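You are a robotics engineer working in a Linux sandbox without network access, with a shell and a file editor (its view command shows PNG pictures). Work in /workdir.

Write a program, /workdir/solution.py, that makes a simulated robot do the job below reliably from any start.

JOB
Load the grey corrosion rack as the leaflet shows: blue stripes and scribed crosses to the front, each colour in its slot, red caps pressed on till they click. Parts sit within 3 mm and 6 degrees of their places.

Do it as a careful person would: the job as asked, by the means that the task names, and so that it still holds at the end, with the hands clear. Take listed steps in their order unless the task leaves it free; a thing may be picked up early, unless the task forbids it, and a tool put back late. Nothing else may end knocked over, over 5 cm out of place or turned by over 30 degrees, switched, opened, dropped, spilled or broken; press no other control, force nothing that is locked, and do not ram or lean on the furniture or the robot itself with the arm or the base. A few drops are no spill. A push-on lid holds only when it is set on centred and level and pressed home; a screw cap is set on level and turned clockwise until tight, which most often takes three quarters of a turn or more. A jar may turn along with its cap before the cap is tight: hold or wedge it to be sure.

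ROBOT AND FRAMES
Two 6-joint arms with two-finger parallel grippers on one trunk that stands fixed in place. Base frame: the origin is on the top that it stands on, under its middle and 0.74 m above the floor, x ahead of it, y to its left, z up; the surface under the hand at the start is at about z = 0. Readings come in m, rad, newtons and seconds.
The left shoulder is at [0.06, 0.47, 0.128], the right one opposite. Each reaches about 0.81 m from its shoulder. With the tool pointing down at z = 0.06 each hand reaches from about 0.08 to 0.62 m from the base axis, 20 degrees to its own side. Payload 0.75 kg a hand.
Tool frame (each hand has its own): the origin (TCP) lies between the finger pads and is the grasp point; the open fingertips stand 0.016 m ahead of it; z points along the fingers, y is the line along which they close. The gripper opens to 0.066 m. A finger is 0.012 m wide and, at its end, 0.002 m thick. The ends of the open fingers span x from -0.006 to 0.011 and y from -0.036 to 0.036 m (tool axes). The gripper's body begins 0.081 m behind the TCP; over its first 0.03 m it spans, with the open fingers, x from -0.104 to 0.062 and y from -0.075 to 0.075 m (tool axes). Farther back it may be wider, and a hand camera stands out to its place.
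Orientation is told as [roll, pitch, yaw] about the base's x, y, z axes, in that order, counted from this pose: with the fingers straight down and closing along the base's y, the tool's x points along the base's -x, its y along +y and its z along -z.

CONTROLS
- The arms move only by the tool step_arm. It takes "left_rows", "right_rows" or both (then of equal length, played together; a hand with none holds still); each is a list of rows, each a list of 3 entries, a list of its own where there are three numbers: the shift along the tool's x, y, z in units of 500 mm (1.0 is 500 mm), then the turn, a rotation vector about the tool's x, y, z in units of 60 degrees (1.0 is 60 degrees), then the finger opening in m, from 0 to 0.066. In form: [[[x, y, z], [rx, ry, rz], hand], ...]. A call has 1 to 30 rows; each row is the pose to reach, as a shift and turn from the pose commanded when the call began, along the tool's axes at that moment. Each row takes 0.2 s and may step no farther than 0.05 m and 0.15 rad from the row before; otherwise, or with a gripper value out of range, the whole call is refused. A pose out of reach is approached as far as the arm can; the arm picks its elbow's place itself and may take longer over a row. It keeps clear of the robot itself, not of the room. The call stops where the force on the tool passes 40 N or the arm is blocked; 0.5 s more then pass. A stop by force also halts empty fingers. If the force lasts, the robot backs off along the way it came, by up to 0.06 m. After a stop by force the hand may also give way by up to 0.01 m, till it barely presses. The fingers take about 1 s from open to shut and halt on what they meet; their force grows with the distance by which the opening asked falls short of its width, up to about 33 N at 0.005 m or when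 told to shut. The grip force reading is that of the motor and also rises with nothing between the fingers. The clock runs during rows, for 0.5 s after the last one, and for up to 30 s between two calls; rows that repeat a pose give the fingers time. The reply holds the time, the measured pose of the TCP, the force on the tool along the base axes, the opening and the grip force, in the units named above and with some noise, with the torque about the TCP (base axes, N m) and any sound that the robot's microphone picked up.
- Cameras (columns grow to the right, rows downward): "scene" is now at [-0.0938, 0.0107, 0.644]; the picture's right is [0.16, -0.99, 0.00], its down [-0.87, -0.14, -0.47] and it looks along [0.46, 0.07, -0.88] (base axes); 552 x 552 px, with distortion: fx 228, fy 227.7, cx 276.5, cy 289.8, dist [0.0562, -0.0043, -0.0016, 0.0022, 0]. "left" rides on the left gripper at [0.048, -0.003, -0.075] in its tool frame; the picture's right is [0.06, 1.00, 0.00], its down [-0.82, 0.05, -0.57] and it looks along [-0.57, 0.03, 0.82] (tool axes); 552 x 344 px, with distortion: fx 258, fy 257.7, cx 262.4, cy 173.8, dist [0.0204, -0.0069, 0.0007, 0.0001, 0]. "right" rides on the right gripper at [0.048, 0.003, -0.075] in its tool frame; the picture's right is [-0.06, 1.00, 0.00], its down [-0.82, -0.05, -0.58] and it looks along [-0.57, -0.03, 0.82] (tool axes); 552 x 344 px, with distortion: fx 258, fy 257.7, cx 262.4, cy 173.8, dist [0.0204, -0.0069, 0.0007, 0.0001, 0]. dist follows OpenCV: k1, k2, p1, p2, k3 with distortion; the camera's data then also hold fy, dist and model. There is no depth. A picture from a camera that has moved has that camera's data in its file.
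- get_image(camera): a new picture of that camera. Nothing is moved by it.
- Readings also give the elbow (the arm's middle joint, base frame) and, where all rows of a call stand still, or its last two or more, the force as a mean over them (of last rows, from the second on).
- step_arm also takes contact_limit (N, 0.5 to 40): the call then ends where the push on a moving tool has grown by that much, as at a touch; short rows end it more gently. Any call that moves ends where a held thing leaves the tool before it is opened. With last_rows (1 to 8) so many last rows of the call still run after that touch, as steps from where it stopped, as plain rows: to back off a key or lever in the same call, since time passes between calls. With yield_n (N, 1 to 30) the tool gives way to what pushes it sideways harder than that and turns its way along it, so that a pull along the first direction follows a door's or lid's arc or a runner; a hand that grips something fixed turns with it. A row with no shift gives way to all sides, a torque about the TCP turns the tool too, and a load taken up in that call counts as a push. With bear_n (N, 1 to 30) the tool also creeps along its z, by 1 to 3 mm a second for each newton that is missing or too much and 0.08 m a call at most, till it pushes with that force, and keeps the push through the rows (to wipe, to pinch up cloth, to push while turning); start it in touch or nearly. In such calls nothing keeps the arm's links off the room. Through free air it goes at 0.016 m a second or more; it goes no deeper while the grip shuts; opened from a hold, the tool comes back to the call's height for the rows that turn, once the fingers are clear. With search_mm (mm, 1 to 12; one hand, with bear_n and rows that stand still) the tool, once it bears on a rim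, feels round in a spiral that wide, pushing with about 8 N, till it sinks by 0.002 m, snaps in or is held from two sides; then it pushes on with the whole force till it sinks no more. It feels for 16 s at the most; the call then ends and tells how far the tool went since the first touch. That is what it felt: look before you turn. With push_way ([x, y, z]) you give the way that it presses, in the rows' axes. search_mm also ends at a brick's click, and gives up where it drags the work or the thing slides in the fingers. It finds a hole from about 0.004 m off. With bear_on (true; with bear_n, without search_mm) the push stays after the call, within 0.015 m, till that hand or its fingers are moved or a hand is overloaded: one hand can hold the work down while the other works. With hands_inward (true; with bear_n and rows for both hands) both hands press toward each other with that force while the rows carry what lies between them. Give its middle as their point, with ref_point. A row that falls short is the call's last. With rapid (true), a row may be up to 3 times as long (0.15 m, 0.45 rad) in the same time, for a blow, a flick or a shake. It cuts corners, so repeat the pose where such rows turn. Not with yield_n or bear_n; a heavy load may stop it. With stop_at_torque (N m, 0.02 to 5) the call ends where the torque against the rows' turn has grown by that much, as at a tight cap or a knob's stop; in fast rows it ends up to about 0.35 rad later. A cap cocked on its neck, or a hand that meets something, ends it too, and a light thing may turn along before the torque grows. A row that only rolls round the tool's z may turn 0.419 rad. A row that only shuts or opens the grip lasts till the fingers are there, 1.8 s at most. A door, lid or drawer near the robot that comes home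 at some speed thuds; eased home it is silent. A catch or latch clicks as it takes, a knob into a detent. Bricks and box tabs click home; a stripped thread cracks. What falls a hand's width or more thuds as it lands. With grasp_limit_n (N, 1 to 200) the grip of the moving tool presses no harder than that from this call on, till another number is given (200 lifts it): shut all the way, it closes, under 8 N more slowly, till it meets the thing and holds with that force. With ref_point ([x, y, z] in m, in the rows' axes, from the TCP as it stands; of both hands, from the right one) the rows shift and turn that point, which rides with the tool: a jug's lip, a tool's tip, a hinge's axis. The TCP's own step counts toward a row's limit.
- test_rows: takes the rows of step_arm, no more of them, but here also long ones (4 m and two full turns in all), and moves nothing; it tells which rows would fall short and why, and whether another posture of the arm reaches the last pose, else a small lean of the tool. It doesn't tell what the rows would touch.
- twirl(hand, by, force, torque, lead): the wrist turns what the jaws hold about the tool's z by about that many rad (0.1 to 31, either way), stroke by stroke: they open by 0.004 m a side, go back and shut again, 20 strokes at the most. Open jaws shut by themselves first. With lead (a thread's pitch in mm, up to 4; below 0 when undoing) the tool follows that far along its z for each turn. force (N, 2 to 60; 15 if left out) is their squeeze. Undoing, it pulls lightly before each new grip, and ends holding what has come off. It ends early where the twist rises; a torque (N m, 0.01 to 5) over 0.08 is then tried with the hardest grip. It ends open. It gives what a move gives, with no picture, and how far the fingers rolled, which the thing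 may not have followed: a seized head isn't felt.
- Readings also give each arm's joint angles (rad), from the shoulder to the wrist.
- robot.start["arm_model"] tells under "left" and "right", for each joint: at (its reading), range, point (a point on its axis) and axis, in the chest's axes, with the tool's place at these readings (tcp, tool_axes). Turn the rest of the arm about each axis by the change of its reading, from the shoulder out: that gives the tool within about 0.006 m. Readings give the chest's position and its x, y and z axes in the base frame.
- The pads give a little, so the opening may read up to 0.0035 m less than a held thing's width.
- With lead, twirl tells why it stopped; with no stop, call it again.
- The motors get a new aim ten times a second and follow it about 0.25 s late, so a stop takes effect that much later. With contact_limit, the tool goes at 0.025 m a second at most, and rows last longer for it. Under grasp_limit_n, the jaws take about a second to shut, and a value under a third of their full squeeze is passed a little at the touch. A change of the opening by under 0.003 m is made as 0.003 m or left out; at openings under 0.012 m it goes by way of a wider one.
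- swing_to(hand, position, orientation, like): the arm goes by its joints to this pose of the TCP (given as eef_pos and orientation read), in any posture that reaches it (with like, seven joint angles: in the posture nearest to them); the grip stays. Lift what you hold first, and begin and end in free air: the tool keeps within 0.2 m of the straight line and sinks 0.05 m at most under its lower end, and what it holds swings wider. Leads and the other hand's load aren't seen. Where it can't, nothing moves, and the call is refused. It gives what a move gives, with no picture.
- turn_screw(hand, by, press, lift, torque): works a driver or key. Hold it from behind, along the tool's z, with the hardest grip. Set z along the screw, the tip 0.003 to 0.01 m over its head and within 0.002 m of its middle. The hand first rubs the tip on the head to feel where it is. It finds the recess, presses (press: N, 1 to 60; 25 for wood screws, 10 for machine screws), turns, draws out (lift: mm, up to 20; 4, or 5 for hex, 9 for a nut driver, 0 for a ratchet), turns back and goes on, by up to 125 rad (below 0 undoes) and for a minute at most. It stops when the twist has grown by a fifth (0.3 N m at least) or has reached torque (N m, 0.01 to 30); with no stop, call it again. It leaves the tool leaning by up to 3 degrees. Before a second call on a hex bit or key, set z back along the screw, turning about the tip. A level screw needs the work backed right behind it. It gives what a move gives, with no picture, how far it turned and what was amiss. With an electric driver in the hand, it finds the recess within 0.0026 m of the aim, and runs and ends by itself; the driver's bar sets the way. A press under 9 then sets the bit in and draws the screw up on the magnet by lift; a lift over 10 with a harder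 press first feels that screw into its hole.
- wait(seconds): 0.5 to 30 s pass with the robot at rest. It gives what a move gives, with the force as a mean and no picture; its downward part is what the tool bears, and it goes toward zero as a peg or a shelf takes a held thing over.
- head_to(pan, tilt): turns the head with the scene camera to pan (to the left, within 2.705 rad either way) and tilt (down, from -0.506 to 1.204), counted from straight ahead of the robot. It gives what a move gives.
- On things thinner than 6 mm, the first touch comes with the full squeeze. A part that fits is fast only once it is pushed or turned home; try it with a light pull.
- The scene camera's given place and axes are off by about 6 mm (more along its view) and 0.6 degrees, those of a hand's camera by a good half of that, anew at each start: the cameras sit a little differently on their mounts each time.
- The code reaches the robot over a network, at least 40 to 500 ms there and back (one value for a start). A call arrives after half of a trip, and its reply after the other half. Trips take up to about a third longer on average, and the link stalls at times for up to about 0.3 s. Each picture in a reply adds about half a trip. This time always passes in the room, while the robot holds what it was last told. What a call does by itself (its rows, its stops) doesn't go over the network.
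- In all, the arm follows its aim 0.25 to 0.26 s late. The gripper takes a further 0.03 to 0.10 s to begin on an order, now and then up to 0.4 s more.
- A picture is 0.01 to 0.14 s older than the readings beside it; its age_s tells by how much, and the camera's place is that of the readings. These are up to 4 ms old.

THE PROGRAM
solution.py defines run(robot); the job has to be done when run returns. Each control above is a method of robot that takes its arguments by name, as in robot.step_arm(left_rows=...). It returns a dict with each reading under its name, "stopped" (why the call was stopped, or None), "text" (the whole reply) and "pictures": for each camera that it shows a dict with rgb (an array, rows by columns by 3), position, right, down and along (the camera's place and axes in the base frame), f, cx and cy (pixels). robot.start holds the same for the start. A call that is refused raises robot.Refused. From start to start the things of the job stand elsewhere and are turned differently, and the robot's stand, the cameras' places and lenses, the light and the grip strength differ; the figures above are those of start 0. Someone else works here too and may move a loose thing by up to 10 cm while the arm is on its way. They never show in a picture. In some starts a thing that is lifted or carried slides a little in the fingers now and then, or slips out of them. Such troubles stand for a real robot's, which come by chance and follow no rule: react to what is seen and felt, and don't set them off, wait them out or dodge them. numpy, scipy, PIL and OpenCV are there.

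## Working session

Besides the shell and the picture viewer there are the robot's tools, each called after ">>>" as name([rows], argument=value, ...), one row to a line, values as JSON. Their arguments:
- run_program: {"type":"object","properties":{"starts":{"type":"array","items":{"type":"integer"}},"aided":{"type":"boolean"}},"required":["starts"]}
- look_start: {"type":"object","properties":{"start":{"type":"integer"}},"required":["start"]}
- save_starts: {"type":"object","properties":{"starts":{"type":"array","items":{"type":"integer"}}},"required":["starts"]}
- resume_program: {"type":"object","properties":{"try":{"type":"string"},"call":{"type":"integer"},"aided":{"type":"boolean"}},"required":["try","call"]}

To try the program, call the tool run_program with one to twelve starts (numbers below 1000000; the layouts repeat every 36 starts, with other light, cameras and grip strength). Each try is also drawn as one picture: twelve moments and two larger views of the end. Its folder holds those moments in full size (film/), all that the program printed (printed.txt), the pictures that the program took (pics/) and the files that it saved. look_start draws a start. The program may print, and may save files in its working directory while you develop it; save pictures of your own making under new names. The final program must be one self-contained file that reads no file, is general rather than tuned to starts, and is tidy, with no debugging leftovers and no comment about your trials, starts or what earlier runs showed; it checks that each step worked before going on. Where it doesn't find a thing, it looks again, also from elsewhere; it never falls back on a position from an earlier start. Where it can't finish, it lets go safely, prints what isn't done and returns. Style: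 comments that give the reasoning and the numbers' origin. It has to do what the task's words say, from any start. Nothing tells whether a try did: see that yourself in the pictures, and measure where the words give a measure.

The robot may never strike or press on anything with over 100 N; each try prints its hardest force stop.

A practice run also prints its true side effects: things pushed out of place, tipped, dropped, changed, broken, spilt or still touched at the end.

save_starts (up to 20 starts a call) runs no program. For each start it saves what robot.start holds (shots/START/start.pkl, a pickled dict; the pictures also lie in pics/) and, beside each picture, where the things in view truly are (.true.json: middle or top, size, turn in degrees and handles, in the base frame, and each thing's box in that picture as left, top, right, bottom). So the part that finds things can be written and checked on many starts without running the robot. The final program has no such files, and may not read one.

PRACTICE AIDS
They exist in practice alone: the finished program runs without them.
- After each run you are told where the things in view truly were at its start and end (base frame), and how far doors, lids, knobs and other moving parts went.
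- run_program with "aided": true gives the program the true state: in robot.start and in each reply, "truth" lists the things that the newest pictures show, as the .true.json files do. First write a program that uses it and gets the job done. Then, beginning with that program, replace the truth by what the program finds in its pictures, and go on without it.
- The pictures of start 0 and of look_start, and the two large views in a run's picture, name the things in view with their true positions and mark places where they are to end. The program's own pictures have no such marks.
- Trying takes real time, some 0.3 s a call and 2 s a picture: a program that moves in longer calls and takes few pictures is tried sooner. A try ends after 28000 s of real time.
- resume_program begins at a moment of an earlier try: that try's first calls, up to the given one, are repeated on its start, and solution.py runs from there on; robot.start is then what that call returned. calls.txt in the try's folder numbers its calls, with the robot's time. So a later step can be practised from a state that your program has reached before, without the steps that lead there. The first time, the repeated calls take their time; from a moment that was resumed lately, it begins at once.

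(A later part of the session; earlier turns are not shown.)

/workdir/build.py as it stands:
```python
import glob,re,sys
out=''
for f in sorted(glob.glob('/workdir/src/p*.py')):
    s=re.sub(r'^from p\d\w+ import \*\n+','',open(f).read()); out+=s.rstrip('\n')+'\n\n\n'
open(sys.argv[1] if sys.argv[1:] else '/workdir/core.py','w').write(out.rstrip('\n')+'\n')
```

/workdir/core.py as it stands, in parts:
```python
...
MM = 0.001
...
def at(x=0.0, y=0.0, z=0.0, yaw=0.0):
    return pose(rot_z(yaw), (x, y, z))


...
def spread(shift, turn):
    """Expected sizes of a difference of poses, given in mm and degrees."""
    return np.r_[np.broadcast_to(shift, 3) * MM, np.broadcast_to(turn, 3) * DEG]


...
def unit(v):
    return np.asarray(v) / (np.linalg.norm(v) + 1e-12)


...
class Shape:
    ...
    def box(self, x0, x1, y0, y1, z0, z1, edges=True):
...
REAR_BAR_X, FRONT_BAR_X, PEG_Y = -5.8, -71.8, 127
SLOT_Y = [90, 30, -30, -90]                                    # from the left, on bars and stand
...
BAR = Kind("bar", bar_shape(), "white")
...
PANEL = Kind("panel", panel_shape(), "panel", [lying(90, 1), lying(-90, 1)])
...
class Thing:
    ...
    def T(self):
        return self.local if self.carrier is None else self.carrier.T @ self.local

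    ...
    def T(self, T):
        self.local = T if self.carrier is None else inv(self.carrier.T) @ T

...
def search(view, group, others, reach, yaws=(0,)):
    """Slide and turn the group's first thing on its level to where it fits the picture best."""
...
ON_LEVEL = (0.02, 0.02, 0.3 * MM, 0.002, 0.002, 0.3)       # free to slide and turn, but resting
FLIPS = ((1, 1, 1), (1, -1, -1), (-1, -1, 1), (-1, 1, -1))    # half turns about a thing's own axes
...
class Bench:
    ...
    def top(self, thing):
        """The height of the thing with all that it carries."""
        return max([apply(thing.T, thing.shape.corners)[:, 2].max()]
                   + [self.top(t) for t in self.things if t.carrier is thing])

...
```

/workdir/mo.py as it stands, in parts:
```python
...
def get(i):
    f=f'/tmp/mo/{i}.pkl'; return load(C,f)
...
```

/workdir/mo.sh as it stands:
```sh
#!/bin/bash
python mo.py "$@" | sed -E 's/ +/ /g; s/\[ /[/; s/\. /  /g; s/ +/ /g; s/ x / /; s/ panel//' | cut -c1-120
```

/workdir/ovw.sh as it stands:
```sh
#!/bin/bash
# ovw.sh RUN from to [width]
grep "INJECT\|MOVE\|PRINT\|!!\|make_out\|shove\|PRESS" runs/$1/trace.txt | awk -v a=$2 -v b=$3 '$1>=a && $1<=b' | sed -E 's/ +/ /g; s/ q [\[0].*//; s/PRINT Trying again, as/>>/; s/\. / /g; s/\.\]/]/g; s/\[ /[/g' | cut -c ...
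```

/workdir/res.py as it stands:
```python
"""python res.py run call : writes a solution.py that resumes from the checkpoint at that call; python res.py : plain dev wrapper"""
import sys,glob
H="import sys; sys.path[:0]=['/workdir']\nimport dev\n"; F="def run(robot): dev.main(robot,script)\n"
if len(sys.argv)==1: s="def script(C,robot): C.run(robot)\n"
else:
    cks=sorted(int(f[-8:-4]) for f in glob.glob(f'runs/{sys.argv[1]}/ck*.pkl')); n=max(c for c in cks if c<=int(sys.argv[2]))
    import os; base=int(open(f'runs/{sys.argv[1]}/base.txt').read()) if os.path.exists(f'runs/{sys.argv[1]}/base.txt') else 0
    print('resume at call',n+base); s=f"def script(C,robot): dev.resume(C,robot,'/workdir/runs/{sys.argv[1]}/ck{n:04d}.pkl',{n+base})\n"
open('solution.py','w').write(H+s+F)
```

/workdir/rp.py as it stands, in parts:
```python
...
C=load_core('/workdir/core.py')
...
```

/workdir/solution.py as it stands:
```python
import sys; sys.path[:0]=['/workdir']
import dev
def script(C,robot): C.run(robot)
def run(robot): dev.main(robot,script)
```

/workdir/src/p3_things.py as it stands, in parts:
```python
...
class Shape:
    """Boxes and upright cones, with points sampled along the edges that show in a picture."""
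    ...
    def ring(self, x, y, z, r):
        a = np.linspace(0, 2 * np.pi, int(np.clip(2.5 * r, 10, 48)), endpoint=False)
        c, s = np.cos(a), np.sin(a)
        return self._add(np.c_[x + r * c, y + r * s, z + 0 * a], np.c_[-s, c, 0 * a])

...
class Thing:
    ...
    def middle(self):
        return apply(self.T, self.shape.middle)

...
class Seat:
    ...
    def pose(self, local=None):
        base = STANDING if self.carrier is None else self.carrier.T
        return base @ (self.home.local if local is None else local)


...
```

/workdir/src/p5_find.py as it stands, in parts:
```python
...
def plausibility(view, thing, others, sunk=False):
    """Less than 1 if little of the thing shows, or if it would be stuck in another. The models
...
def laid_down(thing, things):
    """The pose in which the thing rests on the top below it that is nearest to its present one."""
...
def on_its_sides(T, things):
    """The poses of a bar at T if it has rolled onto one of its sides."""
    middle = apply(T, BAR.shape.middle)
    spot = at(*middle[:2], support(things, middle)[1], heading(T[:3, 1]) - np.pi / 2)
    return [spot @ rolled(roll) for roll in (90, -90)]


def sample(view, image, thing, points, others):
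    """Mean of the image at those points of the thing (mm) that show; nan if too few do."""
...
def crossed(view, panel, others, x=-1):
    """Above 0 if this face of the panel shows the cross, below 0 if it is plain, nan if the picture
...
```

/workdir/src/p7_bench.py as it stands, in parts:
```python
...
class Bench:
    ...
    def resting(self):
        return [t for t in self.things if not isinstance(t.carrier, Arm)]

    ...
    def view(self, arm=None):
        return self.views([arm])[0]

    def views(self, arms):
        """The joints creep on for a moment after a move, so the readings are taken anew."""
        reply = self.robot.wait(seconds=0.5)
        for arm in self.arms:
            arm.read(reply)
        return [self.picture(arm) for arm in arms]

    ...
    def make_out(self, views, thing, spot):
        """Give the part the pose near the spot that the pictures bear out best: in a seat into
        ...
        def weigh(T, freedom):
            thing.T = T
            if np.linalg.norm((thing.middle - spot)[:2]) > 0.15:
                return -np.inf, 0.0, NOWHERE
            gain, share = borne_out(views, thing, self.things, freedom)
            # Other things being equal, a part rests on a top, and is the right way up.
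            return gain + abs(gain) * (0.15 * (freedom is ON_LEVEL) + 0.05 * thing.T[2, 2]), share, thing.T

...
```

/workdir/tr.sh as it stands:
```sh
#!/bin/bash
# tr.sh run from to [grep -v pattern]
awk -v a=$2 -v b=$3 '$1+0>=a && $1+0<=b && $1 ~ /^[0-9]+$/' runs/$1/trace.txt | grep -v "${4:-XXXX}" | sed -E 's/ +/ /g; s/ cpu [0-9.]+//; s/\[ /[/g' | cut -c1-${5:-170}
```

```bash
cd /workdir && cat src/p9_job.py
```

```text
from p8_job import *


# ----------------------------------------------------------------------------------------------
# The job
# ----------------------------------------------------------------------------------------------

# The leaflet's steps 7 and 8, from the left as the robot sees it.
ROWS = {"rear": ("yellow", "green", "black", "red"), "front": ("black", "red", "yellow", "green")}
ATTEMPTS = 10           # moves and mishaps for one seat before it is given up


class Job(Fitter):
    def __init__(self, robot):
        super().__init__(robot)
        self.seats, self.attempts = {}, Counter()


    def carries(self, thing):
        return any(other.carrier is thing for other in self.things)

    def done(self, seat):
        thing = self.occupant(seat)
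        return (bool(thing) and thing.colour == seat.colour and not thing.askew
                and (thing.clicked or thing.kind is not CAP))

    def steps(self):
        """The leaflet's steps with their seats, as far as these are there yet. A step begins at the
        seat farthest from the parts, so that the nearer ones can serve as relays."""
        def kept(carrier, name, make):
            return self.seats.setdefault((carrier, name), make)

        def far_first(seats, supply):
            return sorted(seats, key=lambda seat: -np.linalg.norm(seat.pose()[:2, 3] - supply.middle[:2]))

        def on(seats, make):
            return [kept(thing, "top", make(thing)) for thing in map(self.occupant, seats) if thing]

        rack = self.rack
        rods = far_first(kept(rack, "rods", [socket(ROD, rack, xy, RACK_TOP, 48.7) for xy in ROD_SEATS]), self.tray)
        tubes = far_first(kept(rack, "tubes", [socket(TUBE, rack, xy, RACK_TOP, 50.8) for xy in TUBE_SEATS]), self.tray)
        bars = kept(rack, "bars", [socket(BAR, rack, (x, 0), RACK_TOP, 51.8) for x in (REAR_BAR_X, FRONT_BAR_X)])
        steps = {"rods": rods, "caps": on(rods, cap_seat), "tubes": tubes,
                 "funnels": on(tubes, funnel_seat), "bars": bars}
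        for (row, colours), bar in zip(ROWS.items(), map(self.occupant, bars)):
            slots = kept(bar, row, [slot(bar, *place) for place in zip(SLOT_Y, colours)]) if bar else []
            steps[f"panels of the {row} row"] = far_first(slots, self.stand)
        return steps

    def all_seats(self):
        return [seat for step in self.steps().values() for seat in step]

    # ---- deciding ----------------------------------------------------------------------------

    def spots(self, thing):
        """Free places on the rack and the table where the thing can rest, the nearest first."""
        kind, room = thing.kind, Room([t for t in self.obstacles() if t is not thing], -1.0)
        # A rod stands too unsteadily, and a panel is hard to take up again once it lies flat.
        rests = kind.rests[kind is ROD:] if kind is not PANEL or isinstance(thing.carrier, Arm) else []
        if kind is BAR and abs(thing.T[2, 0]) > 0.5:
            # A bar that lay on its side is stood on an edge; it falls onto its base from under 54 degrees.
            rests = [rolled(-40 * np.sign(thing.T[2, 0]))]
        found = []
        for x, y in product(np.arange(0.16, 0.55, 0.04), np.arange(-0.4, 0.41, 0.04)):
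            carrier, level = support(self.things, np.array([x, y, 0]))
            for rest, yaw in product(rests, range(0, 360, 45)):
                if yaw == 0 or not kind.turned or rest[2, 2] < 0.9:
                    T = at(x, y, level, yaw * DEG) @ at(*-apply(rest, kind.shape.middle)[:2]) @ rest
                    if room.gap(apply(T, kind.skin) + UP * 0.02 * bool(carrier), 0.015) > 0.014 and (
                            not carrier or support(self.things, T[:3, 3] + (T[:3, 3] - (x, y, 0)))[0] is carrier):
                        cost = np.hypot(*(self.rack.middle - (x, y, 0))[:2]) + 0.3 * np.hypot(*(thing.middle - (x, y, 0))[:2])
                        found.append((cost + 0.1 * (rest[2, 2] < 0.9), Seat(kind, carrier, inv(carrier.T) @ T if carrier else T, 0)))
        # Mixing the order a little gives a wide choice of places and turns among the first ones.
        costs = [cost for cost, _ in found] + np.random.default_rng(0).uniform(0, 0.25, len(found))
        return [found[k][1] for k in np.argsort(costs)[:200]]

    def relays(self, thing, later=(), loose=True):
        """Places where the thing can wait for another grasp or the other hand."""
        yield from (seat for seat in (*later, *self.sources) if seat.kind is thing.kind and not self.occupant(seat))
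        yield from self.spots(thing) if loose else []

    def choose(self, seat, earlier, later):
        """The next move towards filling the seat."""
        free = [t for t in self.all(seat.kind) if t.seat not in earlier and not self.carries(t)]
        if seat.kind in (CAP, FUNNEL):
            # Pulled off again, a cap or a funnel takes its rod or tube along.
            free, later = [t for t in free if t.seat not in later], []
        free = [t for t in free if t.colour in (seat.colour, "panel")]
        free = [t for t in free if t.seat is seat] or [t for t in free if not t.astray] or free
        for thing in [self.rack] + [self.stand] * (seat.kind in (BAR, PANEL)) + free:
            if thing.doubt > 2 * MM and not isinstance(thing.carrier, Arm) and not self.inspect(thing):
                self.lose(thing)
                raise Trouble(f"the {thing} is not where it was")
        free = [t for t in free if t.colour == seat.colour]
        held = [arm.held for arm in self.arms if arm.held]
        options = [Moves(self.arms, thing, self.obstacles()) for thing in held or free if thing in free]
        best, limit = None, HARDEST
        for moves in options:
            undoing = DETOUR * (moves.thing.seat in later and self.done(moves.thing.seat))
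            plan = moves.plan(seat, limit - undoing)
            if plan:
                best, limit = plan, plan.cost + undoing
        limit = limit if best else 2 * HARDEST
        for moves in options if limit > EASY else ():
            patience = 30       # how many more places are tried once one has been found to work
            for relay in self.relays(moves.thing, later, limit > AWKWARD) if moves.can_take() else ():
                first = moves.plan(relay, limit - DETOUR)
                second = first and moves.plan(seat, limit - DETOUR - first.cost, relay)
                if second:
                    best, limit = first, first.cost + second.cost + DETOUR
                patience -= bool(best)
                if limit < EASY + DETOUR and best.seat is not seat or not patience:
                    break
        if held:
            return best or self.plan_aside(held[0], later)
        return best or self.plan_clearing(free)

    def plan_aside(self, thing, later=(), away_from=None):
        """A move that gets the thing out of the hand, or out of the way of another; or None."""
        moves, relays = Moves(self.arms, thing, self.obstacles()), list(self.relays(thing, later))
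        if away_from:
            relays = [relay for relay in relays if relay.carrier is not self.rack
                      and np.linalg.norm(relay.pose()[:2, 3] - away_from.middle[:2]) > 0.11]
        plans = (moves.plan(relay, limit) for limit in (EASY, AWKWARD, HARDEST) for relay in relays)
        return next(filter(None, plans), None) if moves.can_take() else None

    def plan_clearing(self, things):
        """A move that takes away a part which keeps the hands from one of these things; or None."""
        loose = [t for t in self.things if t.kind in GRIPS and (not t.seat or t.seat in self.sources)]
        for thing in things:
            for other in sorted(loose, key=lambda t: np.linalg.norm(t.middle - thing.middle)):
                if other is not thing and np.linalg.norm(other.middle - thing.middle) < other.shape.radius + 0.12:
                    rest = [t for t in self.obstacles() if t is not other]
                    plan = Moves(self.arms, thing, rest).can_take() and self.plan_aside(other, away_from=thing)
                    if plan:
                        return plan
        return None

    # ---- doing -------------------------------------------------------------------------------

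    def advance(self, seat, earlier, later):
        thing = self.occupant(seat)
        if thing and thing.kind is CAP and not thing.askew:
            return self.press(thing)
        if thing and thing.colour != seat.colour and not any(arm.held for arm in self.arms):
            plan = self.plan_aside(thing)
        else:
            plan = self.choose(seat, earlier, later)
        if not plan:
            return self.loosen(seat)
        try:
            self.carry_out(plan)
        except Trouble:
            plan.thing.failures.append((plan.arm, plan.grasp.local, plan.seat))
            raise

    def loosen(self, seat):
        """No hand can bring any part to this seat, so right a loose one or push it to a better place."""
        loose = [t for t in self.all(seat.kind) if t.colour == seat.colour and not t.seat and not t.astray]
        for thing in [] if any(arm.held for arm in self.arms) else loose:
            plan = thing.kind is BAR and abs(thing.T[2, 0]) > 0.5 and self.plan_aside(thing)
            if plan:
                return self.carry_out(plan)
            options = list(shoves(self.arms, thing, self.obstacles()))
            if options:
                return self.shove(thing, *min(options, key=lambda option: option[0] + 30 * np.linalg.norm(option[3]))[1:])
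        # It may have been made out wrongly.
        for thing in self.all(seat.kind):
            if thing.colour == seat.colour and (thing in loose or thing.askew):
                self.drop(thing)
        raise Trouble(f"no hand can bring a {seat.kind.name} to its seat")

    def recover(self):
        """After a mishap: take stock of the hands, and find whatever has gone astray."""
        stopped = self.anchor_arms()
        for arm in self.arms:
            if arm.held:
                arm.fingers(arm.grasp.opening if arm.stops >= CAUGHT else 0.0)
                if arm.stops >= CAUGHT or arm.gap < arm.grasp.grip.width * MM / 4:
                    self.drop(arm.held)
                    arm.held, arm.load = None, 0.0
        if self.lost or stopped:
            self.relocate()

    def review(self):
        """Look over the rack from both sides, in case something was knocked after it went in."""
        corners = apply(self.rack.T, np.array(list(product((-0.08, 0.08), (-0.12, 0.12), [0.09]))))
        self.park()
        for arm in self.arms:
            self.face(arm, corners, (0.3, 0.36), 45, [yaw_of(self.rack.T) - 0.5 * SIDE[arm.hand]])
        views = self.views(self.arms)
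        self.tie(views, self.rack)
        # A part that carries others is hidden by them, but is in its place if they are.
        for thing in map(self.occupant, filter(self.done, self.all_seats())):
            if not self.carries(thing):
                self.verify(thing, views)

    def load(self):
        """Work at the first seat that is not done yet, till none is left and a last look agrees."""
        mishap = False
        while True:
            seats = self.all_seats()
            pending = [seat for seat in seats if not self.done(seat) and self.attempts[seat] < ATTEMPTS]
            seat = pending[0] if pending else None
            self.attempts[seat] += 1
            if self.attempts[seat] > ATTEMPTS:
                raise Trouble("the last look over the rack did not succeed")
            try:
                if mishap or self.lost:
                    self.recover()
                    mishap = False
                elif seat:
                    k = seats.index(seat)
                    self.advance(seat, seats[:k], [s for s in seats[k + 1:] if s.kind is seat.kind])
                else:
                    return self.review()
            except Trouble as trouble:
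                print(f"Trying again, as {trouble}.")
                mishap = True

    def begin(self):
        """Survey the bench; if that fails, once more with the head held otherwise."""
        for tilt in (1.0, 1.1, 0.9):
            try:
                return self.survey(tilt)
            except Trouble as trouble:
                print(f"Looking again, as {trouble}.")
        raise Trouble("the bench could not be surveyed")

    def set_down(self, arm):
        """Lower the held thing, just as it hangs, onto the nearest free spot of the table."""
        thing, room = arm.held, self.room(arm)
        lowest = min(apply(thing.T, thing.shape.corners)[:, 2].min(), arm.T[2, 3] - 0.02)
        for x, y in sorted(product(np.arange(-0.3, 0.31, 0.05), repeat=2), key=np.linalg.norm):
            T = shifted(arm.T, (x, y, 1 * MM - lowest))
            for q in arm.solutions(shifted(T, UP * (SLIDE[thing.kind] + 5 * MM))):
                if on_table(T[:3, 3]) and room.free(arm, q) and route(arm, q, room):
                    self.travel(arm, q)
                    arm.line(T, 5 * MM)
                    return self.let_go(arm, Seat(thing.kind, None, thing.T, 0), Place(thing.T, 0.0))
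        raise Trouble(f"there is no free spot for the {thing}")

    def leave(self):
        """Put down whatever is still held, and take the hands away."""
        for arm in self.arms:
            for attempt in range(3):
                try:
                    self.anchor_arms()
                    if arm.held:
                        plan = attempt == 0 and self.plan_aside(arm.held)
                        self.carry_out(plan) if plan else self.set_down(arm)
                    self.park(arm)
                    break
                except Trouble as trouble:
                    print(f"While leaving, {trouble}.")

    def report(self):
        if not self.things or not self.sources:
            return print("Not done: the whole job.")
        undone = [name for name, seats in self.steps().items() if len(seats) < 2 or not all(map(self.done, seats))]
        print("Not done: " + ", ".join(undone) + "." if undone else "The rack is loaded.")


def run(robot):
    job = Job(robot)
    try:
        job.begin()
        job.load()
    except Trouble as trouble:
        print(f"Giving up, as {trouble}.")
    job.leave()
    job.report()
```

```bash
cd /workdir && python pa.py <<'E'
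@@ 5
def orient(views, panel, things):
...
def read_panel(view, panel, others):
====
def slotted(view, bar, others):
    """Above 0 if the bar's top shows its slots, below 0 if it is plain, nan if the picture cannot tell."""
    if unit(view.eye - bar.middle) @ bar.T[:3, 2] < 0.25:
        return np.nan
    light, others = cv2.erode(view.rgb.sum(-1), np.ones((3, 3))), others + view.limbs
    along = [y + d for y in SLOT_Y for d in range(-20, 21, 5)]
    slots, beside = (sample(view, light, bar, [(x, y, 22) for x in xs for y in along], others) for xs in ([2], [-7, 10]))
    return 0.85 - slots / beside


def orient(views, thing, things):
    """Four poses of a panel or a bar have the same outline; take the one that agrees with its marks."""
    centred, results = thing.T @ at(*thing.shape.middle), []
    marked = crossed if thing.kind is PANEL else slotted
    for flip in FLIPS:
        thing.T = centred @ pose(np.diag(flip)) @ at(*-thing.shape.middle)
        evidence = np.nansum([marked(view, thing, things) for view in views])
        results.append((evidence + 0.02 * thing.T[2, 2] + 0.01 * min(flip), thing.T))
    thing.T = max(results, key=lambda result: result[0])[1]


E
cat > sl.py <<'E'
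import sys; sys.argv=['x']
from mo import *
def f(i):
    j,V,t,spot=get(i); s=j.make_out(V,t,spot); c=t.T@C.at(*t.shape.middle); T0=t.T; out=f'{i} {s:.2f} {t.middle.round(3)} {t.T[:3,2].round(2)}'
    for fl in C.FLIPS:
        t.T=c@C.pose(np.diag(fl))@C.at(*-t.shape.middle)
        out+=' | '+' '.join(f'{C.slotted(v,t,j.things):.2f}' for v in V).replace('nan','-')
    return out
with mp.Pool(2) as p: print('\n'.join(p.map(f,[i for i,c in enumerate(CASES) if c[3]=='bar'],1)))
E
python sl.py
```

```text
6 0.76 [0.2 0.  0. ] [ 0. -0.  1.] | 0.52 0.45 0.34 | - - - | 0.07 0.17 0.28 | - - -
7 0.64 [ 0.3 -0.1  0. ] [-0.  0.  1.] | 0.38 0.32 0.20 | - - - | 0.16 0.18 0.22 | - - -
12 0.87 [0.4 0.4 0. ] [-0.  0.  1.] | 0.45 0.42 0.48 | - - - | 0.29 0.40 0.35 | - - -
22 0.85 [0.5 0.3 0. ] [-0.  0.  1.] | 0.33 0.34 0.38 | - - - | 0.30 0.23 0.28 | - - -
30 0.87 [0.5 0.2 0. ] [-0.  0.  1.] | 0.41 0.25 0.53 | - - - | 0.50 0.13 0.37 | - - -
38 0.87 [0.6 0.3 0. ] [-0. -0.  1.] | 0.44 0.35 0.53 | - - - | 0.43 0.29 0.37 | - - -
39 0.85 [0.4 0.3 0. ] [0. 0. 1.] | 0.42 0.30 0.24 | - - - | 0.30 0.29 0.16 | - - -
48 0.84 [0.6 0.2 0. ] [-0.1  0.   1. ] | 0.27 0.33 0.27 | - - - | 0.26 0.18 0.13 | - - -
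56 0.83 [ 0.3 -0.1  0.1] [-0. -0.  1.] | 0.36 0.32 0.34 | - - - | 0.31 0.20 0.20 | - - -
66 0.81 [0.5 0.2 0. ] [ 0.9 -0.3 -0. ] | - - - | -0.18 -0.17 -0.18 | - - - | -0.17 -0.15 -0.17
67 0.71 [0.5 0.2 0. ] [-0.3  0.1  1. ] | -0.81 -0.77 -0.67 | - - - | -0.09 -0.14 -0.22 | - - -
68 0.70 [0.5 0.2 0. ] [-0.3  0.1  1. ] | -0.82 -0.75 -0.69 | - - - | -0.11 -0.14 -0.17 | - - -
76 0.77 [0.4 0.5 0. ] [-0. -0.  1.] | 0.43 0.33 0.44 | - - - | 0.10 0.22 0.39 | - - -
77 0.82 [0.4 0.5 0. ] [ 1.   0.2 -0. ] | - - - | -0.11 -0.06 - | - - - | -0.06 -0.09 -
78 0.79 [0.4 0.5 0. ] [ 1.   0.2 -0. ] | - - - | -0.08 -0.10 - | - - - | -0.11 -0.07 -
79 0.76 [0.4 0.5 0. ] [-1.  -0.2 -0. ] | -0.14 -0.03 - | - - - | -0.07 -0.09 - | - - -
80 0.74 [0.4 0.5 0. ] [-1.  -0.2 -0. ] | -0.13 -0.09 - | - - - | -0.08 -0.10 - | - - -
```

```bash
cd /workdir && grep -n "def slotted" -A 20 src/p5_find.py | head -30; cat > sl2.py <<'E'
import sys; I=[int(a) for a in sys.argv[1:]]; sys.argv=['x']
from mo import *
def f(i):
    j,V,t,spot=get(i); out=[]; bo=C.borne_out
    def b(views,thing,things,fr):
        T0=thing.middle; z0=thing.T[:3,2]; r=bo(views,thing,things,fr); out.append((r[0],f'{i} {r[0]:.0f} {r[1]:.2f} {"L" if fr is C.ON_LEVEL else "F"} {(T0*1e3).round()} -> {(thing.middle*1e3).round()} {z0.round(2).tolist()} {thing.T[:3,2].round(2).tolist()} {thing.T[:3,0].round(2).tolist()}')); return r
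    C.borne_out=b; s=j.make_out(V,t,spot)
    return '\n'.join(o[1] for o in sorted(out,reverse=True)[:12])
with mp.Pool(2) as p: print('\n\n'.join(p.map(f,I,1)))
E
python sl2.py 66 67
```

```text
296:def slotted(view, bar, others):
297-    """Above 0 if the bar's top shows its slots, below 0 if it is plain, nan if the picture cannot tell."""
298-    if unit(view.eye - bar.middle) @ bar.T[:3, 2] < 0.25:
299-        return np.nan
300-    light, others = cv2.erode(view.rgb.sum(-1), np.ones((3, 3))), others + view.limbs
301-    along = [y + d for y in SLOT_Y for d in range(-20, 21, 5)]
302-    slots, beside = (sample(view, light, bar, [(x, y, 22) for x in xs for y in along], others) for xs in ([2], [-7, 10]))
303-    return 0.85 - slots / beside
304-
305-
306-def orient(views, thing, things):
307-    """Four poses of a panel or a bar have the same outline; take the one that agrees with its marks."""
308-    centred, results = thing.T @ at(*thing.shape.middle), []
309-    marked = crossed if thing.kind is PANEL else slotted
310-    for flip in FLIPS:
311-        thing.T = centred @ pose(np.diag(flip)) @ at(*-thing.shape.middle)
312-        evidence = np.nansum([marked(view, thing, things) for view in views])
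313-        results.append((evidence + 0.02 * thing.T[2, 2] + 0.01 * min(flip), thing.T))
314-    thing.T = max(results, key=lambda result: result[0])[1]
315-
316-
66 247 0.69 F [449. 201.  11.] -> [449. 205.  21.] [-0.0, 0.0, 1.0] [-0.27, 0.09, 0.96] [-0.91, 0.3, -0.28]
66 230 0.81 L [455. 223.  15.] -> [458. 223.  15.] [0.97, -0.25, 0.0] [0.95, -0.31, -0.0] [0.0, 0.0, 1.0]
66 202 0.76 L [449. 205.  15.] -> [452. 205.  15.] [0.95, -0.31, 0.0] [0.95, -0.31, -0.0] [0.0, -0.0, 1.0]
66 198 0.75 L [449. 201.  15.] -> [451. 200.  15.] [0.95, -0.31, 0.0] [0.95, -0.31, -0.0] [0.0, -0.0, 1.0]
66 155 0.60 L [449. 201.  15.] -> [450. 200.  15.] [-0.95, 0.31, 0.0] [-0.95, 0.31, 0.0] [-0.0, 0.0, -1.0]
66 148 0.59 L [449. 205.  15.] -> [452. 205.  15.] [-0.95, 0.31, 0.0] [-0.95, 0.31, 0.0] [-0.0, 0.0, -1.0]
66 42 0.51 F [430. 204.  29.] -> [430. 203.  32.] [-0.83, 0.29, -0.47] [-0.77, 0.25, -0.59] [-0.55, 0.22, 0.81]
66 28 0.50 F [430. 204.  29.] -> [430. 202.  31.] [-0.83, 0.29, -0.47] [-0.76, 0.25, -0.59] [0.56, -0.2, -0.81]
66 22 0.48 F [443. 234.  22.] -> [439. 237.  28.] [0.87, -0.29, 0.4] [0.9, -0.3, 0.32] [0.3, -0.1, -0.95]
66 22 0.48 F [443. 234.  22.] -> [439. 237.  28.] [0.87, -0.29, 0.4] [0.9, -0.3, 0.32] [-0.3, 0.1, 0.95]
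66 11 0.47 F [436. 220.  28.] -> [433. 220.  28.] [0.88, -0.31, 0.35] [0.91, -0.3, 0.3] [0.28, -0.11, -0.95]
66 11 0.47 F [436. 220.  28.] -> [433. 220.  28.] [0.88, -0.31, 0.35] [0.91, -0.3, 0.3] [-0.28, 0.11, 0.95]

67 269 0.71 F [454. 217.  11.] -> [454. 219.  20.] [-0.0, 0.0, 1.0] [-0.26, 0.09, 0.96] [-0.91, 0.3, -0.28]
67 221 0.79 L [454. 219.  15.] -> [456. 219.  15.] [0.95, -0.32, 0.0] [0.95, -0.31, -0.0] [0.0, -0.0, 1.0]
67 220 0.79 L [454. 217.  15.] -> [456. 217.  15.] [0.95, -0.31, 0.0] [0.95, -0.31, -0.0] [0.0, -0.0, 1.0]
67 161 0.61 L [454. 219.  15.] -> [456. 219.  15.] [-0.95, 0.32, 0.0] [-0.95, 0.31, 0.0] [-0.0, 0.0, -1.0]
67 159 0.60 L [454. 217.  15.] -> [455. 214.  15.] [-0.95, 0.31, 0.0] [-0.95, 0.31, 0.0] [-0.0, 0.0, -1.0]
67 29 0.49 F [437. 231.  35.] -> [436. 229.  36.] [-0.8, 0.29, -0.53] [-0.77, 0.25, -0.59] [-0.55, 0.2, 0.81]
67 18 0.47 F [442. 221.  11.] -> [435. 225.  23.] [0.0, -0.0, 1.0] [0.08, -0.03, 1.0] [-0.95, 0.31, 0.08]
67 12 0.47 F [437. 227.  27.] -> [433. 228.  35.] [-0.6, 0.22, -0.77] [-0.62, 0.2, -0.76] [0.72, -0.23, -0.65]
67 12 0.47 F [437. 227.  27.] -> [433. 228.  35.] [-0.6, 0.22, -0.77] [-0.62, 0.2, -0.76] [-0.72, 0.23, 0.65]
67 -3 0.44 L [442. 221.  15.] -> [444. 221.  15.] [0.95, -0.31, 0.0] [0.95, -0.31, 0.0] [-0.0, 0.0, 1.0]
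67 -12 0.43 F [451. 255.  22.] -> [454. 253.  15.] [0.76, -0.24, 0.61] [0.76, -0.25, 0.6] [-0.58, 0.18, 0.8]
67 -17 0.43 F [451. 255.  22.] -> [454. 253.  15.] [0.76, -0.24, 0.61] [0.76, -0.25, 0.6] [0.58, -0.18, -0.8]
```

```bash
cd /workdir && python pa.py <<'E'
@@ 5
def orient(views, thing, things):
...
def read_panel(view, panel, others):
====
def orient(views, panel, things):
    """Four poses of a panel have the same outline; take the one that agrees with its cross."""
    centred, results = panel.T @ at(*panel.shape.middle), []
    for flip in FLIPS:
        panel.T = centred @ pose(np.diag(flip)) @ at(*-panel.shape.middle)
        evidence = np.nansum([crossed(view, panel, things) for view in views])
        results.append((evidence + 0.02 * panel.T[2, 2] + 0.01 * min(flip), panel.T))
    panel.T = max(results, key=lambda result: result[0])[1]


@@ 5
    """Above 0 if the bar's top shows its slots, below 0 if it is plain, nan if the picture cannot tell."""
====
    """Above 0 if the bar's top shows its slots, below 0 if it is plain, nan if the picture cannot
    tell. The slots are 0.3 to 0.75 times as light as the top."""
@@ 5
    share *= np.sort([plausibility(
====
    if thing.kind is BAR and np.nansum([slotted(view, thing, others) for view in views]) < 0:
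        share *= 0.6
    share *= np.sort([plausibility(
@@ 3
    shape = Shape(4).box(-14.6, 15.4, -138, 138, 0, 22).ring(0, PEG_Y, 22, 4.5).ring(0, -PEG_Y, 22, 4.5)
====
    shape = Shape(4).box(-14.6, 15.4, -138, 138, 0, 22)
    for y, z in product((PEG_Y, -PEG_Y), (0, 22)):
        shape.ring(0, y, z, 4.5)
E
./mo.sh bar
```

```text
 6 5/14 bar 0.57->0.76 [183 44 13.] [0.02, -0.0, 1.0] moved 8 12s
 7 5/14 bar 0.41->0.64 [253 -122 38.] [-0.03, 0.04, 1.0] moved 37 18s
12 5/15 bar 0.83->0.87 [374 388 11.] [-0.0, 0.0, 1.0] moved 9 13s
22 5/16 bar 0.81->0.85 [490 350 11.] [-0.0, 0.0, 1.0] moved 1 12s
30 5/17 bar 0.73->0.87 [504 217 11.] [-0.0, 0.0, 1.0] moved 60 11s
38 5/18 bar 0.91->0.87 [573 343 11.] [-0.0, -0.0, 1.0] moved 1 10s
39 5/18 bar 0.93->0.85 [442 305 11.] [0.0, 0.0, 1.0] moved 1 11s
48 5/19 bar 0.95->0.84 [550 239 13.] [-0.07, 0.02, 1.0] moved 1 11s
56 5/20 bar 0.46->0.66 [286 -85 63.] [-0.02, -0.0, 1.0] moved 33 18s
66 5/21 bar 0.43->0.80 [458 224 15.] [0.95, -0.31, -0.0] moved 24 12s
67 5/21 bar 0.38->0.75 [455 214 15.] [0.95, -0.31, -0.0] moved 15 12s
68 5/21 bar 0.45->0.73 [453 208 15.] [0.95, -0.31, -0.0] moved 24 12s
76 9/0 bar 0.86->0.77 [375 459 12.] [-0.0, -0.0, 1.0] moved 0 10s
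77 9/0 bar 0.90->0.80 [362 463 15.] [0.97, 0.23, -0.0] moved 25 11s
78 9/0 bar 0.91->0.76 [363 458 15.] [0.97, 0.23, -0.0] moved 24 11s
79 9/0 bar 0.93->0.71 [369 439 30.] [-0.9, -0.22, -0.37] moved 27 10s
80 9/0 bar 0.94->0.77 [361 467 15.] [0.97, 0.23, 0.0] moved 17 10s
```

```bash
cd /workdir && python sl2.py 56 79 | cut -c1-110 | awk 'NR<=7 || (NR>=14 && NR<=21)'
```

```text
56 227 0.66 F [287. -83.  59.] -> [286. -85.  63.] [-0.04, 0.04, 1.0] [-0.02, -0.0, 1.0] [1.0, -0.01, 0.02]
56 140 0.63 F [287. -83.  59.] -> [286. -84.  63.] [0.04, -0.04, -1.0] [0.01, -0.0, -1.0] [1.0, -0.01, 0.01]
56 137 0.63 F [287. -83.  59.] -> [286. -84.  63.] [0.04, -0.04, -1.0] [0.01, -0.0, -1.0] [-1.0, 0.01, -0.01]
56 113 0.59 F [ 283. -119.   54.] -> [ 280. -118.   54.] [-0.87, 0.01, -0.5] [-0.91, 0.0, -0.42] [0.42, 0.0, -
56 28 0.48 F [287. -83.  59.] -> [286. -87.  63.] [-0.04, 0.04, 1.0] [-0.01, 0.0, 1.0] [-1.0, 0.01, -0.01]
56 6 0.46 F [ 283. -119.   54.] -> [ 280. -118.   55.] [-0.87, 0.01, -0.5] [-0.9, 0.01, -0.43] [-0.43, -0.01, 
56 6 0.46 F [ 288. -107.   57.] -> [ 287. -107.   60.] [0.01, -0.04, -1.0] [0.03, -0.05, -1.0] [1.0, -0.03, 0.
79 234 0.71 F [367. 439.  34.] -> [369. 439.  30.] [-0.93, -0.23, -0.3] [-0.9, -0.22, -0.37] [0.34, 0.17, -0.9
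79 234 0.70 F [364. 453.  30.] -> [365. 454.  30.] [-0.91, -0.22, -0.36] [-0.9, -0.22, -0.37] [0.34, 0.16, -0.
79 230 0.70 F [367. 439.  34.] -> [369. 439.  30.] [-0.93, -0.23, -0.3] [-0.9, -0.22, -0.37] [-0.34, -0.17, 0.
79 230 0.70 F [364. 453.  30.] -> [365. 454.  30.] [-0.91, -0.22, -0.36] [-0.9, -0.22, -0.37] [-0.34, -0.16, 0
79 177 0.70 L [353. 508.  15.] -> [351. 508.  15.] [0.97, 0.26, 0.0] [0.97, 0.24, 0.0] [0.0, -0.0, -1.0]
79 152 0.61 F [345. 505.  45.] -> [346. 506.  45.] [-0.93, -0.23, -0.29] [-0.9, -0.22, -0.37] [0.37, 0.02, -0.
79 146 0.61 F [345. 505.  45.] -> [346. 506.  45.] [-0.93, -0.23, -0.29] [-0.9, -0.22, -0.37] [-0.38, -0.02, 0
79 121 0.60 F [364. 453.  30.] -> [365. 453.  31.] [0.91, 0.22, 0.36] [0.9, 0.22, 0.37] [-0.34, -0.16, 0.93]
```

```bash
cd /workdir && python pa.py <<'E'
@@ 7
        results = [weigh(T, spread(4, 8)) for T in anyhow]
...
        if thing.kind is PANEL:
====
        best = lambda: max(results, key=lambda result: result[0])
        results = [weigh(T, spread(4, 8)) for T in anyhow]
        thing.T = best()[2]
        resting.append(laid_down(thing, self.things))
        results += [weigh(T, ON_LEVEL) for T in resting]
        if thing.kind is BAR:
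            # Its long edges tell little of which face is up, or of how far along them it lies.
            results += [weigh(best()[2] @ at(y=y * MM), spread(4, 8)) for y in (15, -15, 30, -30)]
            for thing.T in on_its_sides(best()[2], self.things) + on_its_sides(resting[0], self.things):
                search(views[0], [thing], self.things, 0.05)
                results.append(weigh(thing.T, ON_LEVEL))
        _, share, thing.T = best()
E
./mo.sh bar
```

```text
 6 5/14 bar 0.57->0.76 [183 44 13.] [0.02, -0.0, 1.0] moved 8 12s
 7 5/14 bar 0.41->0.68 [250 -152 39.] [-0.03, 0.04, 1.0] moved 31 16s
12 5/15 bar 0.83->0.87 [374 388 11.] [-0.0, 0.0, 1.0] moved 9 12s
22 5/16 bar 0.81->0.85 [490 350 11.] [-0.0, 0.0, 1.0] moved 1 11s
30 5/17 bar 0.73->0.87 [504 217 11.] [-0.0, 0.0, 1.0] moved 60 11s
38 5/18 bar 0.91->0.87 [573 343 11.] [-0.0, -0.0, 1.0] moved 1 10s
39 5/18 bar 0.93->0.85 [442 305 11.] [0.0, 0.0, 1.0] moved 1 11s
48 5/19 bar 0.95->0.84 [550 239 13.] [-0.07, 0.02, 1.0] moved 1 10s
56 5/20 bar 0.46->0.83 [285 -113 63.] [-0.02, -0.0, 1.0] seat askew moved 26 18s
66 5/21 bar 0.43->0.46 [439 237 28.] [0.9, -0.3, 0.32] moved 24 12s
67 5/21 bar 0.38->0.50 [445 239 25.] [-0.75, 0.27, -0.6] moved 18 12s
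68 5/21 bar 0.45->0.52 [437 198 15.] [-0.76, 0.25, -0.6] moved 13 12s
76 9/0 bar 0.86->0.77 [375 459 12.] [-0.0, -0.0, 1.0] moved 0 10s
77 9/0 bar 0.90->0.79 [362 463 15.] [0.97, 0.23, -0.0] moved 25 10s
78 9/0 bar 0.91->0.78 [362 463 15.] [0.97, 0.23, -0.0] moved 24 10s
79 9/0 bar 0.93->0.79 [361 465 15.] [0.97, 0.24, 0.0] moved 15 10s
80 9/0 bar 0.94->0.77 [361 467 15.] [0.97, 0.23, 0.0] moved 17 10s
```

```bash
cd /workdir && python pa.py <<'E'
@@ 7
            for thing.T in on_its_sides(best()[2], self.things) + on_its_sides(resting[0], self.things):
                search(views[0], [thing], self.things, 0.05)
                results.append(weigh(thing.T, ON_LEVEL))
====
            for side in [side for T in resting for side in on_its_sides(T, self.things)]:
                thing.T = side
                search(views[0], [thing], self.things, 0.05)
                results += [weigh(T, ON_LEVEL) for T in (side, thing.T)]
E
./mo.sh 66 67 68 77 78 79 80 76; python res.py 029_start0 414; ./ovw.sh 029_start0 380 440 130 | head -40
```

```text
66 5/21 bar 0.43->0.80 [458 224 15.] [0.95, -0.31, -0.0] moved 24 14s
67 5/21 bar 0.38->0.75 [455 214 15.] [0.95, -0.31, -0.0] moved 15 13s
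68 5/21 bar 0.45->0.73 [453 208 15.] [0.95, -0.31, -0.0] moved 24 14s
76 9/0 bar 0.86->0.77 [375 459 12.] [-0.0, -0.0, 1.0] moved 0 12s
77 9/0 bar 0.90->0.80 [362 463 15.] [0.97, 0.23, -0.0] moved 25 12s
78 9/0 bar 0.91->0.76 [361 466 15.] [0.97, 0.23, -0.0] moved 24 12s
79 9/0 bar 0.93->0.79 [361 465 15.] [0.97, 0.24, 0.0] moved 15 12s
80 9/0 bar 0.94->0.80 [362 463 15.] [0.97, 0.23, 0.0] moved 16 12s
resume at call 414
 384 802 !! step_arm stopped in row 6 (left hand): the held thing left the tool; the commanded pose is now the measured one thud
 384 802 >> the left arm was stopped: stopped in row 6 (left hand): the held thing left the tool; the commanded pose is now the me
 401 839 make_out bar 0.86 [375.6 458.7 11.6] [-0.0, -0.0, 1.0] cpu 10.2
 404 854 MOVE left bar [375 459 1] -> [282 95 23] cost 1.2 (g0.9 pick 0.3 put 0.0) slant 10 cam low open 49 depth 29
 414 881 !! step_arm stopped in row 8 (left hand): the held thing left the tool; the commanded pose is now the measured one thud
 414 881 >> the left arm was stopped: stopped in row 8 (left hand): the held thing left the tool; the commanded pose is now the me
 431 918 make_out bar 0.90 [360.7 455.6 39.2] [-0.9, -0.22, -0.37] cpu 10.2
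 434 933 >> no hand can bring a bar to its seat.
```

>>> resume_program(try="029_start0", call=414)

```text
start 0: the program ran to its end; ended at 1676 s after 298 calls; force stops 0; side effects: none; picture: runs/030_start0/film.png
truly, at the start (base frame, m): slotted bar middle [0.429, 0.463, 0.011], turned -95.0 degrees; slotted bar middle [0.513, 0.424, 0.011], turned -92.0 degrees; scribed panel middle [0.277, 0.519, 0.051], turned -68.0 degrees; scribed panel middle [0.218, 0.496, 0.051], turned -68.0 degrees; scribed panel middle [0.322, 0.408, 0.051], turned -68.0 degrees; scribed panel middle [0.262, 0.384, 0.051], turned -68.0 degrees; scribed panel middle [0.344, 0.352, 0.051], turned -68.0 degrees; scribed panel middle [0.284, 0.328, 0.051], turned -68.0 degrees; scribed panel middle [0.299, 0.464, 0.051], turned -68.0 degrees; scribed panel middle [0.24, 0.44, 0.051], turned -68.0 degrees; rod sample middle [0.163, -0.244, 0.057], turned -95.0 degrees; measuring tube middle [0.328, -0.185, 0.06], turned -95.0 degrees; fog funnel middle [0.218, -0.155, 0.046], turned 176.0 degrees; rod sample middle [0.159, -0.294, 0.057], turned -95.0 degrees; measuring tube middle [0.32, -0.28, 0.06], turned -95.0 degrees; fog funnel middle [0.475, -0.324, 0.036], turned -47.0 degrees
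truly, at the end (base frame, m): slotted bar middle [0.533, 0.399, 0.011], turned -179.0 degrees; slotted bar middle [0.354, 0.095, 0.034], turned -90.0 degrees; scribed panel middle [0.275, 0.519, 0.051], turned -68.0 degrees; scribed panel middle [0.215, 0.495, 0.051], turned -68.0 degrees; scribed panel middle [0.363, 0.184, 0.064], turned -90.0 degrees; scribed panel middle [0.26, 0.383, 0.051], turned -68.0 degrees; scribed panel middle [0.342, 0.352, 0.051], turned -68.0 degrees; scribed panel middle [0.363, 0.124, 0.064], turned -90.0 degrees; scribed panel middle [0.363, 0.065, 0.064], turned -90.0 degrees; scribed panel middle [0.363, 0.005, 0.064], turned -90.0 degrees; rod sample middle [0.43, 0.06, 0.07], turned -132.0 degrees; measuring tube middle [0.43, 0.207, 0.073], turned -90.0 degrees; fog funnel middle [0.43, 0.207, 0.121], turned -140.0 degrees; rod sample middle [0.43, 0.13, 0.07], turned -166.0 degrees; measuring tube middle [0.43, -0.017, 0.073], turned -90.0 degrees; fog funnel middle [0.43, -0.017, 0.121], turned -18.0 degrees
Trying again, as the bar is not home in its seat. x1; Trying again, as the bar is not where it was. x1; Trying again, as the bar lies otherwise than it seemed. x1; Trying again, as the fingers closed to 0 mm on the bar. x1; Not done: bars, panels of the front row. x1
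```

```bash
cd /workdir; ./ovw.sh 030_start0 0 720 170 | head -60
```

```text
 0 0 MOVE left bar [374 455 197] -> [282 95 23] cost 0.0 (g0.0 pick 0.0 put 0.0) slant 10 cam low open 49 depth 29
 29 948 make_out bar 0.52 [322.1 90.2 42.5] [-0.84, -0.01, -0.54] cpu 14.5
 29 948 >> the bar is not home in its seat.
 38 985 >> the bar is not where it was.
 51 1020 make_out bar 0.44 [325.7 73.1 40 ] [-0.91, -0.0, -0.42] cpu 15.2
 60 1057 make_out bar 0.53 [324.5 79.3 37.3] [-0.83, -0.0, -0.56] cpu 11.7
 78 1112 make_out bar 0.80 [361.1 465.1 15.5] [0.97, 0.23, -0.0] cpu 12.4
 81 1129 MOVE left bar [351 460 15] -> [520 407 9] cost 2.4 (g0.4 pick 0.2 put 1.8) slant 90 cam high open 36 depth 0
 120 1225 make_out bar 0.54 [509.8 407.4 15.5] [-0.01, 1.0, 0.0] cpu 11.2
 129 1255 MOVE left bar [515 393 15] -> [520 407 9] cost 2.5 (g0.4 pick 0.0 put 2.1) slant 90 cam high open 36 depth 0
 133 1288 >> the bar lies otherwise than it seemed.
 133 1288 MOVE left bar [509 387 15] -> [520 407 9] cost 3.2 (g1.6 pick 0.0 put 1.5) slant 90 cam high open 30 depth 0
 146 1339 >> the fingers closed to 0 mm on the bar.
 160 1366 make_out bar 0.54 [516.1 404.1 15.3] [-0.01, 1.0, 0.0] cpu 13.1
 169 1398 MOVE left red panel [234 440 14] -> [344 4 29] cost 3.2 (g0.1 pick 0.1 put 3.1) slant 10 cam low open 28 depth 5
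 199 1462 MOVE left black panel [293 463 14] -> [344 65 29] cost 0.8 (g0.0 pick 0.1 put 0.7) slant 0 cam high open 28 depth 9
 229 1520 MOVE left green panel [278 328 14] -> [343 125 30] cost 0.8 (g0.0 pick 0.0 put 0.7) slant 0 cam high open 28 depth 9
 258 1576 MOVE left yellow panel [314 407 15] -> [344 185 29] cost 2.9 (g1.0 pick 0.0 put 1.9) slant 30 cam high open 28 depth 7
 298 1676 PRINT Not done: bars, panels of the front row.
```

```bash
cd /workdir && ./tr.sh 030_start0 81 168 'fit' 150 | grep -v "step_arm\|wait" | head -60; ls runs/030_start0/pics | sed -n 1,200p | tr '\n' ' ' | cut -c1-1500
```

```text
 81 1129 inspect bar -> True
 81 1129 look_round bar -> 0.95
 81 1129 track_down bar -> True
 81 1129 relocate -> None
 81 1129 choose 
 81 1129 MOVE left bar [351. 460. 15.] -> [520. 407. 9.] cost 2.4 (g0.4 pick 0.2 put 1.8) slant 90 cam high open 36 depth 0 q [-0. 0. 2.2 0.1 0.8 -1.8
 83 1153 fingers 36 -> 36.0
 86 1159 look_again bar -> True
 87 1161 line [0.5 0.5 -1.5] 12mrad gap 36.0 ~
 88 1163 line [-0.4 1.9 -1.2] 8mrad gap 36.0 
 89 1165 line [0.2 1.8 -0.6] 5mrad gap 36.0 
 90 1167 line [0.3 2.3 -0.2] 4mrad gap 36.0 
 91 1169 line [-0.4 0.7 -2. ] 5mrad gap 36.0 
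 92 1171 line [0.3 1.9 -1. ] 6mrad gap 36.0 
 93 1173 fingers 0 -> 21.5
 94 1174 line [-2.5 0.9 -3.5] 14mrad gap 21.5 ~
 98 1182 measure_held -> False
 99 1186 line [-1.3 -1.5 -2.6] 8mrad gap 21.5 
 100 1188 line [-0.7 -0.1 -2.2] 7mrad gap 21.5 
 101 1190 line [0.4 -1.3 3.7] 13mrad gap 21.5 
 104 1192 measure_held -> False
 106 1196 fingers 36 -> 35.7
 107 1199 line [-1.9 2. -1.5] 15mrad gap 35.5 ~
 107 1199 RECOVER
 110 1204 recognise bar 0.92 [519.8 400.3 0. ] [-0. -0. 1.]
 112 1211 fingers 66 -> 65.5
 120 1225 recognise bar 0.95 [519.1 403.1 0. ] [-0. -0. 1.]
 120 1225 recognise bar 0.84 [518.5 402.2 0. ] [-0. 0. 1.]
 120 1225 recognise bar 0.84 [518.6 403.2 0. ] [-0. 0. 1.]
 120 1225 recognise bar 0.60 [612.8 195.9 0. ] [-0. 0. 1.]
 120 1225 make_out bar 0.54 [509.8 407.4 15.5] [-0.01, 1.0, 0.0]
 126 1248 inspect bar -> True
 126 1248 look_round bar -> 0.69
 126 1248 track_down bar -> True
 126 1248 relocate -> None
 129 1255 inspect rack -> True
 129 1255 choose 
 129 1255 MOVE left bar [515. 393. 15.] -> [520. 407. 9.] cost 2.5 (g0.4 pick 0.0 put 2.1) slant 90 cam high open 36 depth 0 q [-0.2 0.5 1.5 0.1 1.1 -
 130 1282 fingers 36 -> 35.5
 133 1288 look_again bar -> True
 133 1288 PRINT Trying again, as the bar lies otherwise than it seemed.
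 133 1288 RECOVER
 133 1288 choose 
 133 1288 MOVE left bar [509. 387. 15.] -> [520. 407. 9.] cost 3.2 (g1.6 pick 0.0 put 1.5) slant 90 cam high open 30 depth 0 q [-0.2 0.3 1.9 0.2 0.6 -
 134 1316 fingers 30 -> 29.5
 137 1320 look_again bar -> True
 138 1322 line [0.4 2.3 -1.6] 2mrad gap 29.5 ~
 139 1325 line [5. 0.7 6.9] 25mrad gap 29.7 
 140 1327 line [5. 0.7 6.8] 25mrad gap 29.7 
 141 1328 line [5.2 0.7 6.8] 23mrad gap 29.5 
 142 1330 line [4.3 0.9 6.9] 20mrad gap 29.5 
 143 1332 line [3.9 0.9 6.7] 17mrad gap 29.5 
 144 1334 fingers 0 -> 0.0
 145 1336 fingers 30 -> 29.5
 146 1339 line [-4.9 -0.5 -5.8] 17mrad gap 30.0 
 146 1339 PRINT Trying again, as the fingers closed to 0 mm on the bar.
 146 1339 RECOVER
 149 1344 recognise bar 0.96 [526.9 396.9 0. ] [-0. -0. 1.]
 152 1352 fingers 66 -> 66.0
 160 1366 recognise bar 1.11 [518.4 399.8 0. ] [-0. -0. 1.]
468_left.json 468_left.png 469_right.json 469_right.png 476_left.json 476_left.png 478_right.json 478_right.png 484_left.json 484_left.png 485_right.json 485_right.png 489_left.json 489_left.png 492_left.json 492_left.png 495_left.json 495_left.png 499_left.json 499_left.png 502_left.json 502_left.png 505_left.json 505_left.png 509_scene.json 509_scene.png 512_left.json 512_left.png 515_left.json 515_left.png 518_left.json 518_left.png 521_left.json 521_left.png 524_left.json 524_left.png 528_left.json 528_left.png 531_left.json 531_left.png 534_left.json 534_left.png 537_left.json 537_left.png 540_left.json 540_left.png 543_left.json 543_left.png 547_left.json 547_left.png 550_left.json 550_left.png 555_left.json 555_left.png 567_left.json 567_left.png 568_right.json 568_right.png 573_left.json 573_left.png 574_right.json 574_right.png 580_scene.json 580_scene.png 584_left.json 584_left.png 587_left.json 587_left.png 590_left.json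 590_left.png 593_left.json 593_left.png 596_left.json 596_left.png 599_left.json 599_left.png 604_left.json 604_left.png 608_left.json 608_left.png 620_scene.json 620_scene.png 625_left.json 625_left.png 628_left.json 628_left.png 631_left.json 631_left.png 634_left.json 634_left.png 637_left.json 637_left.png 640_left.json 640_left.png 645_left.json 645_left.png 655_left.json 655_left.png 656_right.json 656_right.png 664_left.json 664_left.png 665_right.json 665_right.png 670_left.json 670_left.png 671_right.json 671_right.png 676_left.json 676_le
```

```bash
cd /workdir && python - <<'E'
import cv2,numpy as np
ims=[cv2.imread(f'runs/030_start0/pics/{n}.png') for n in ('567_left','568_right','574_right','584_left','587_left','590_left')]
cv2.imwrite('v/a.png',np.vstack([np.hstack(ims[:3]),np.hstack(ims[3:])]))
E
```

```text
(no output)
```

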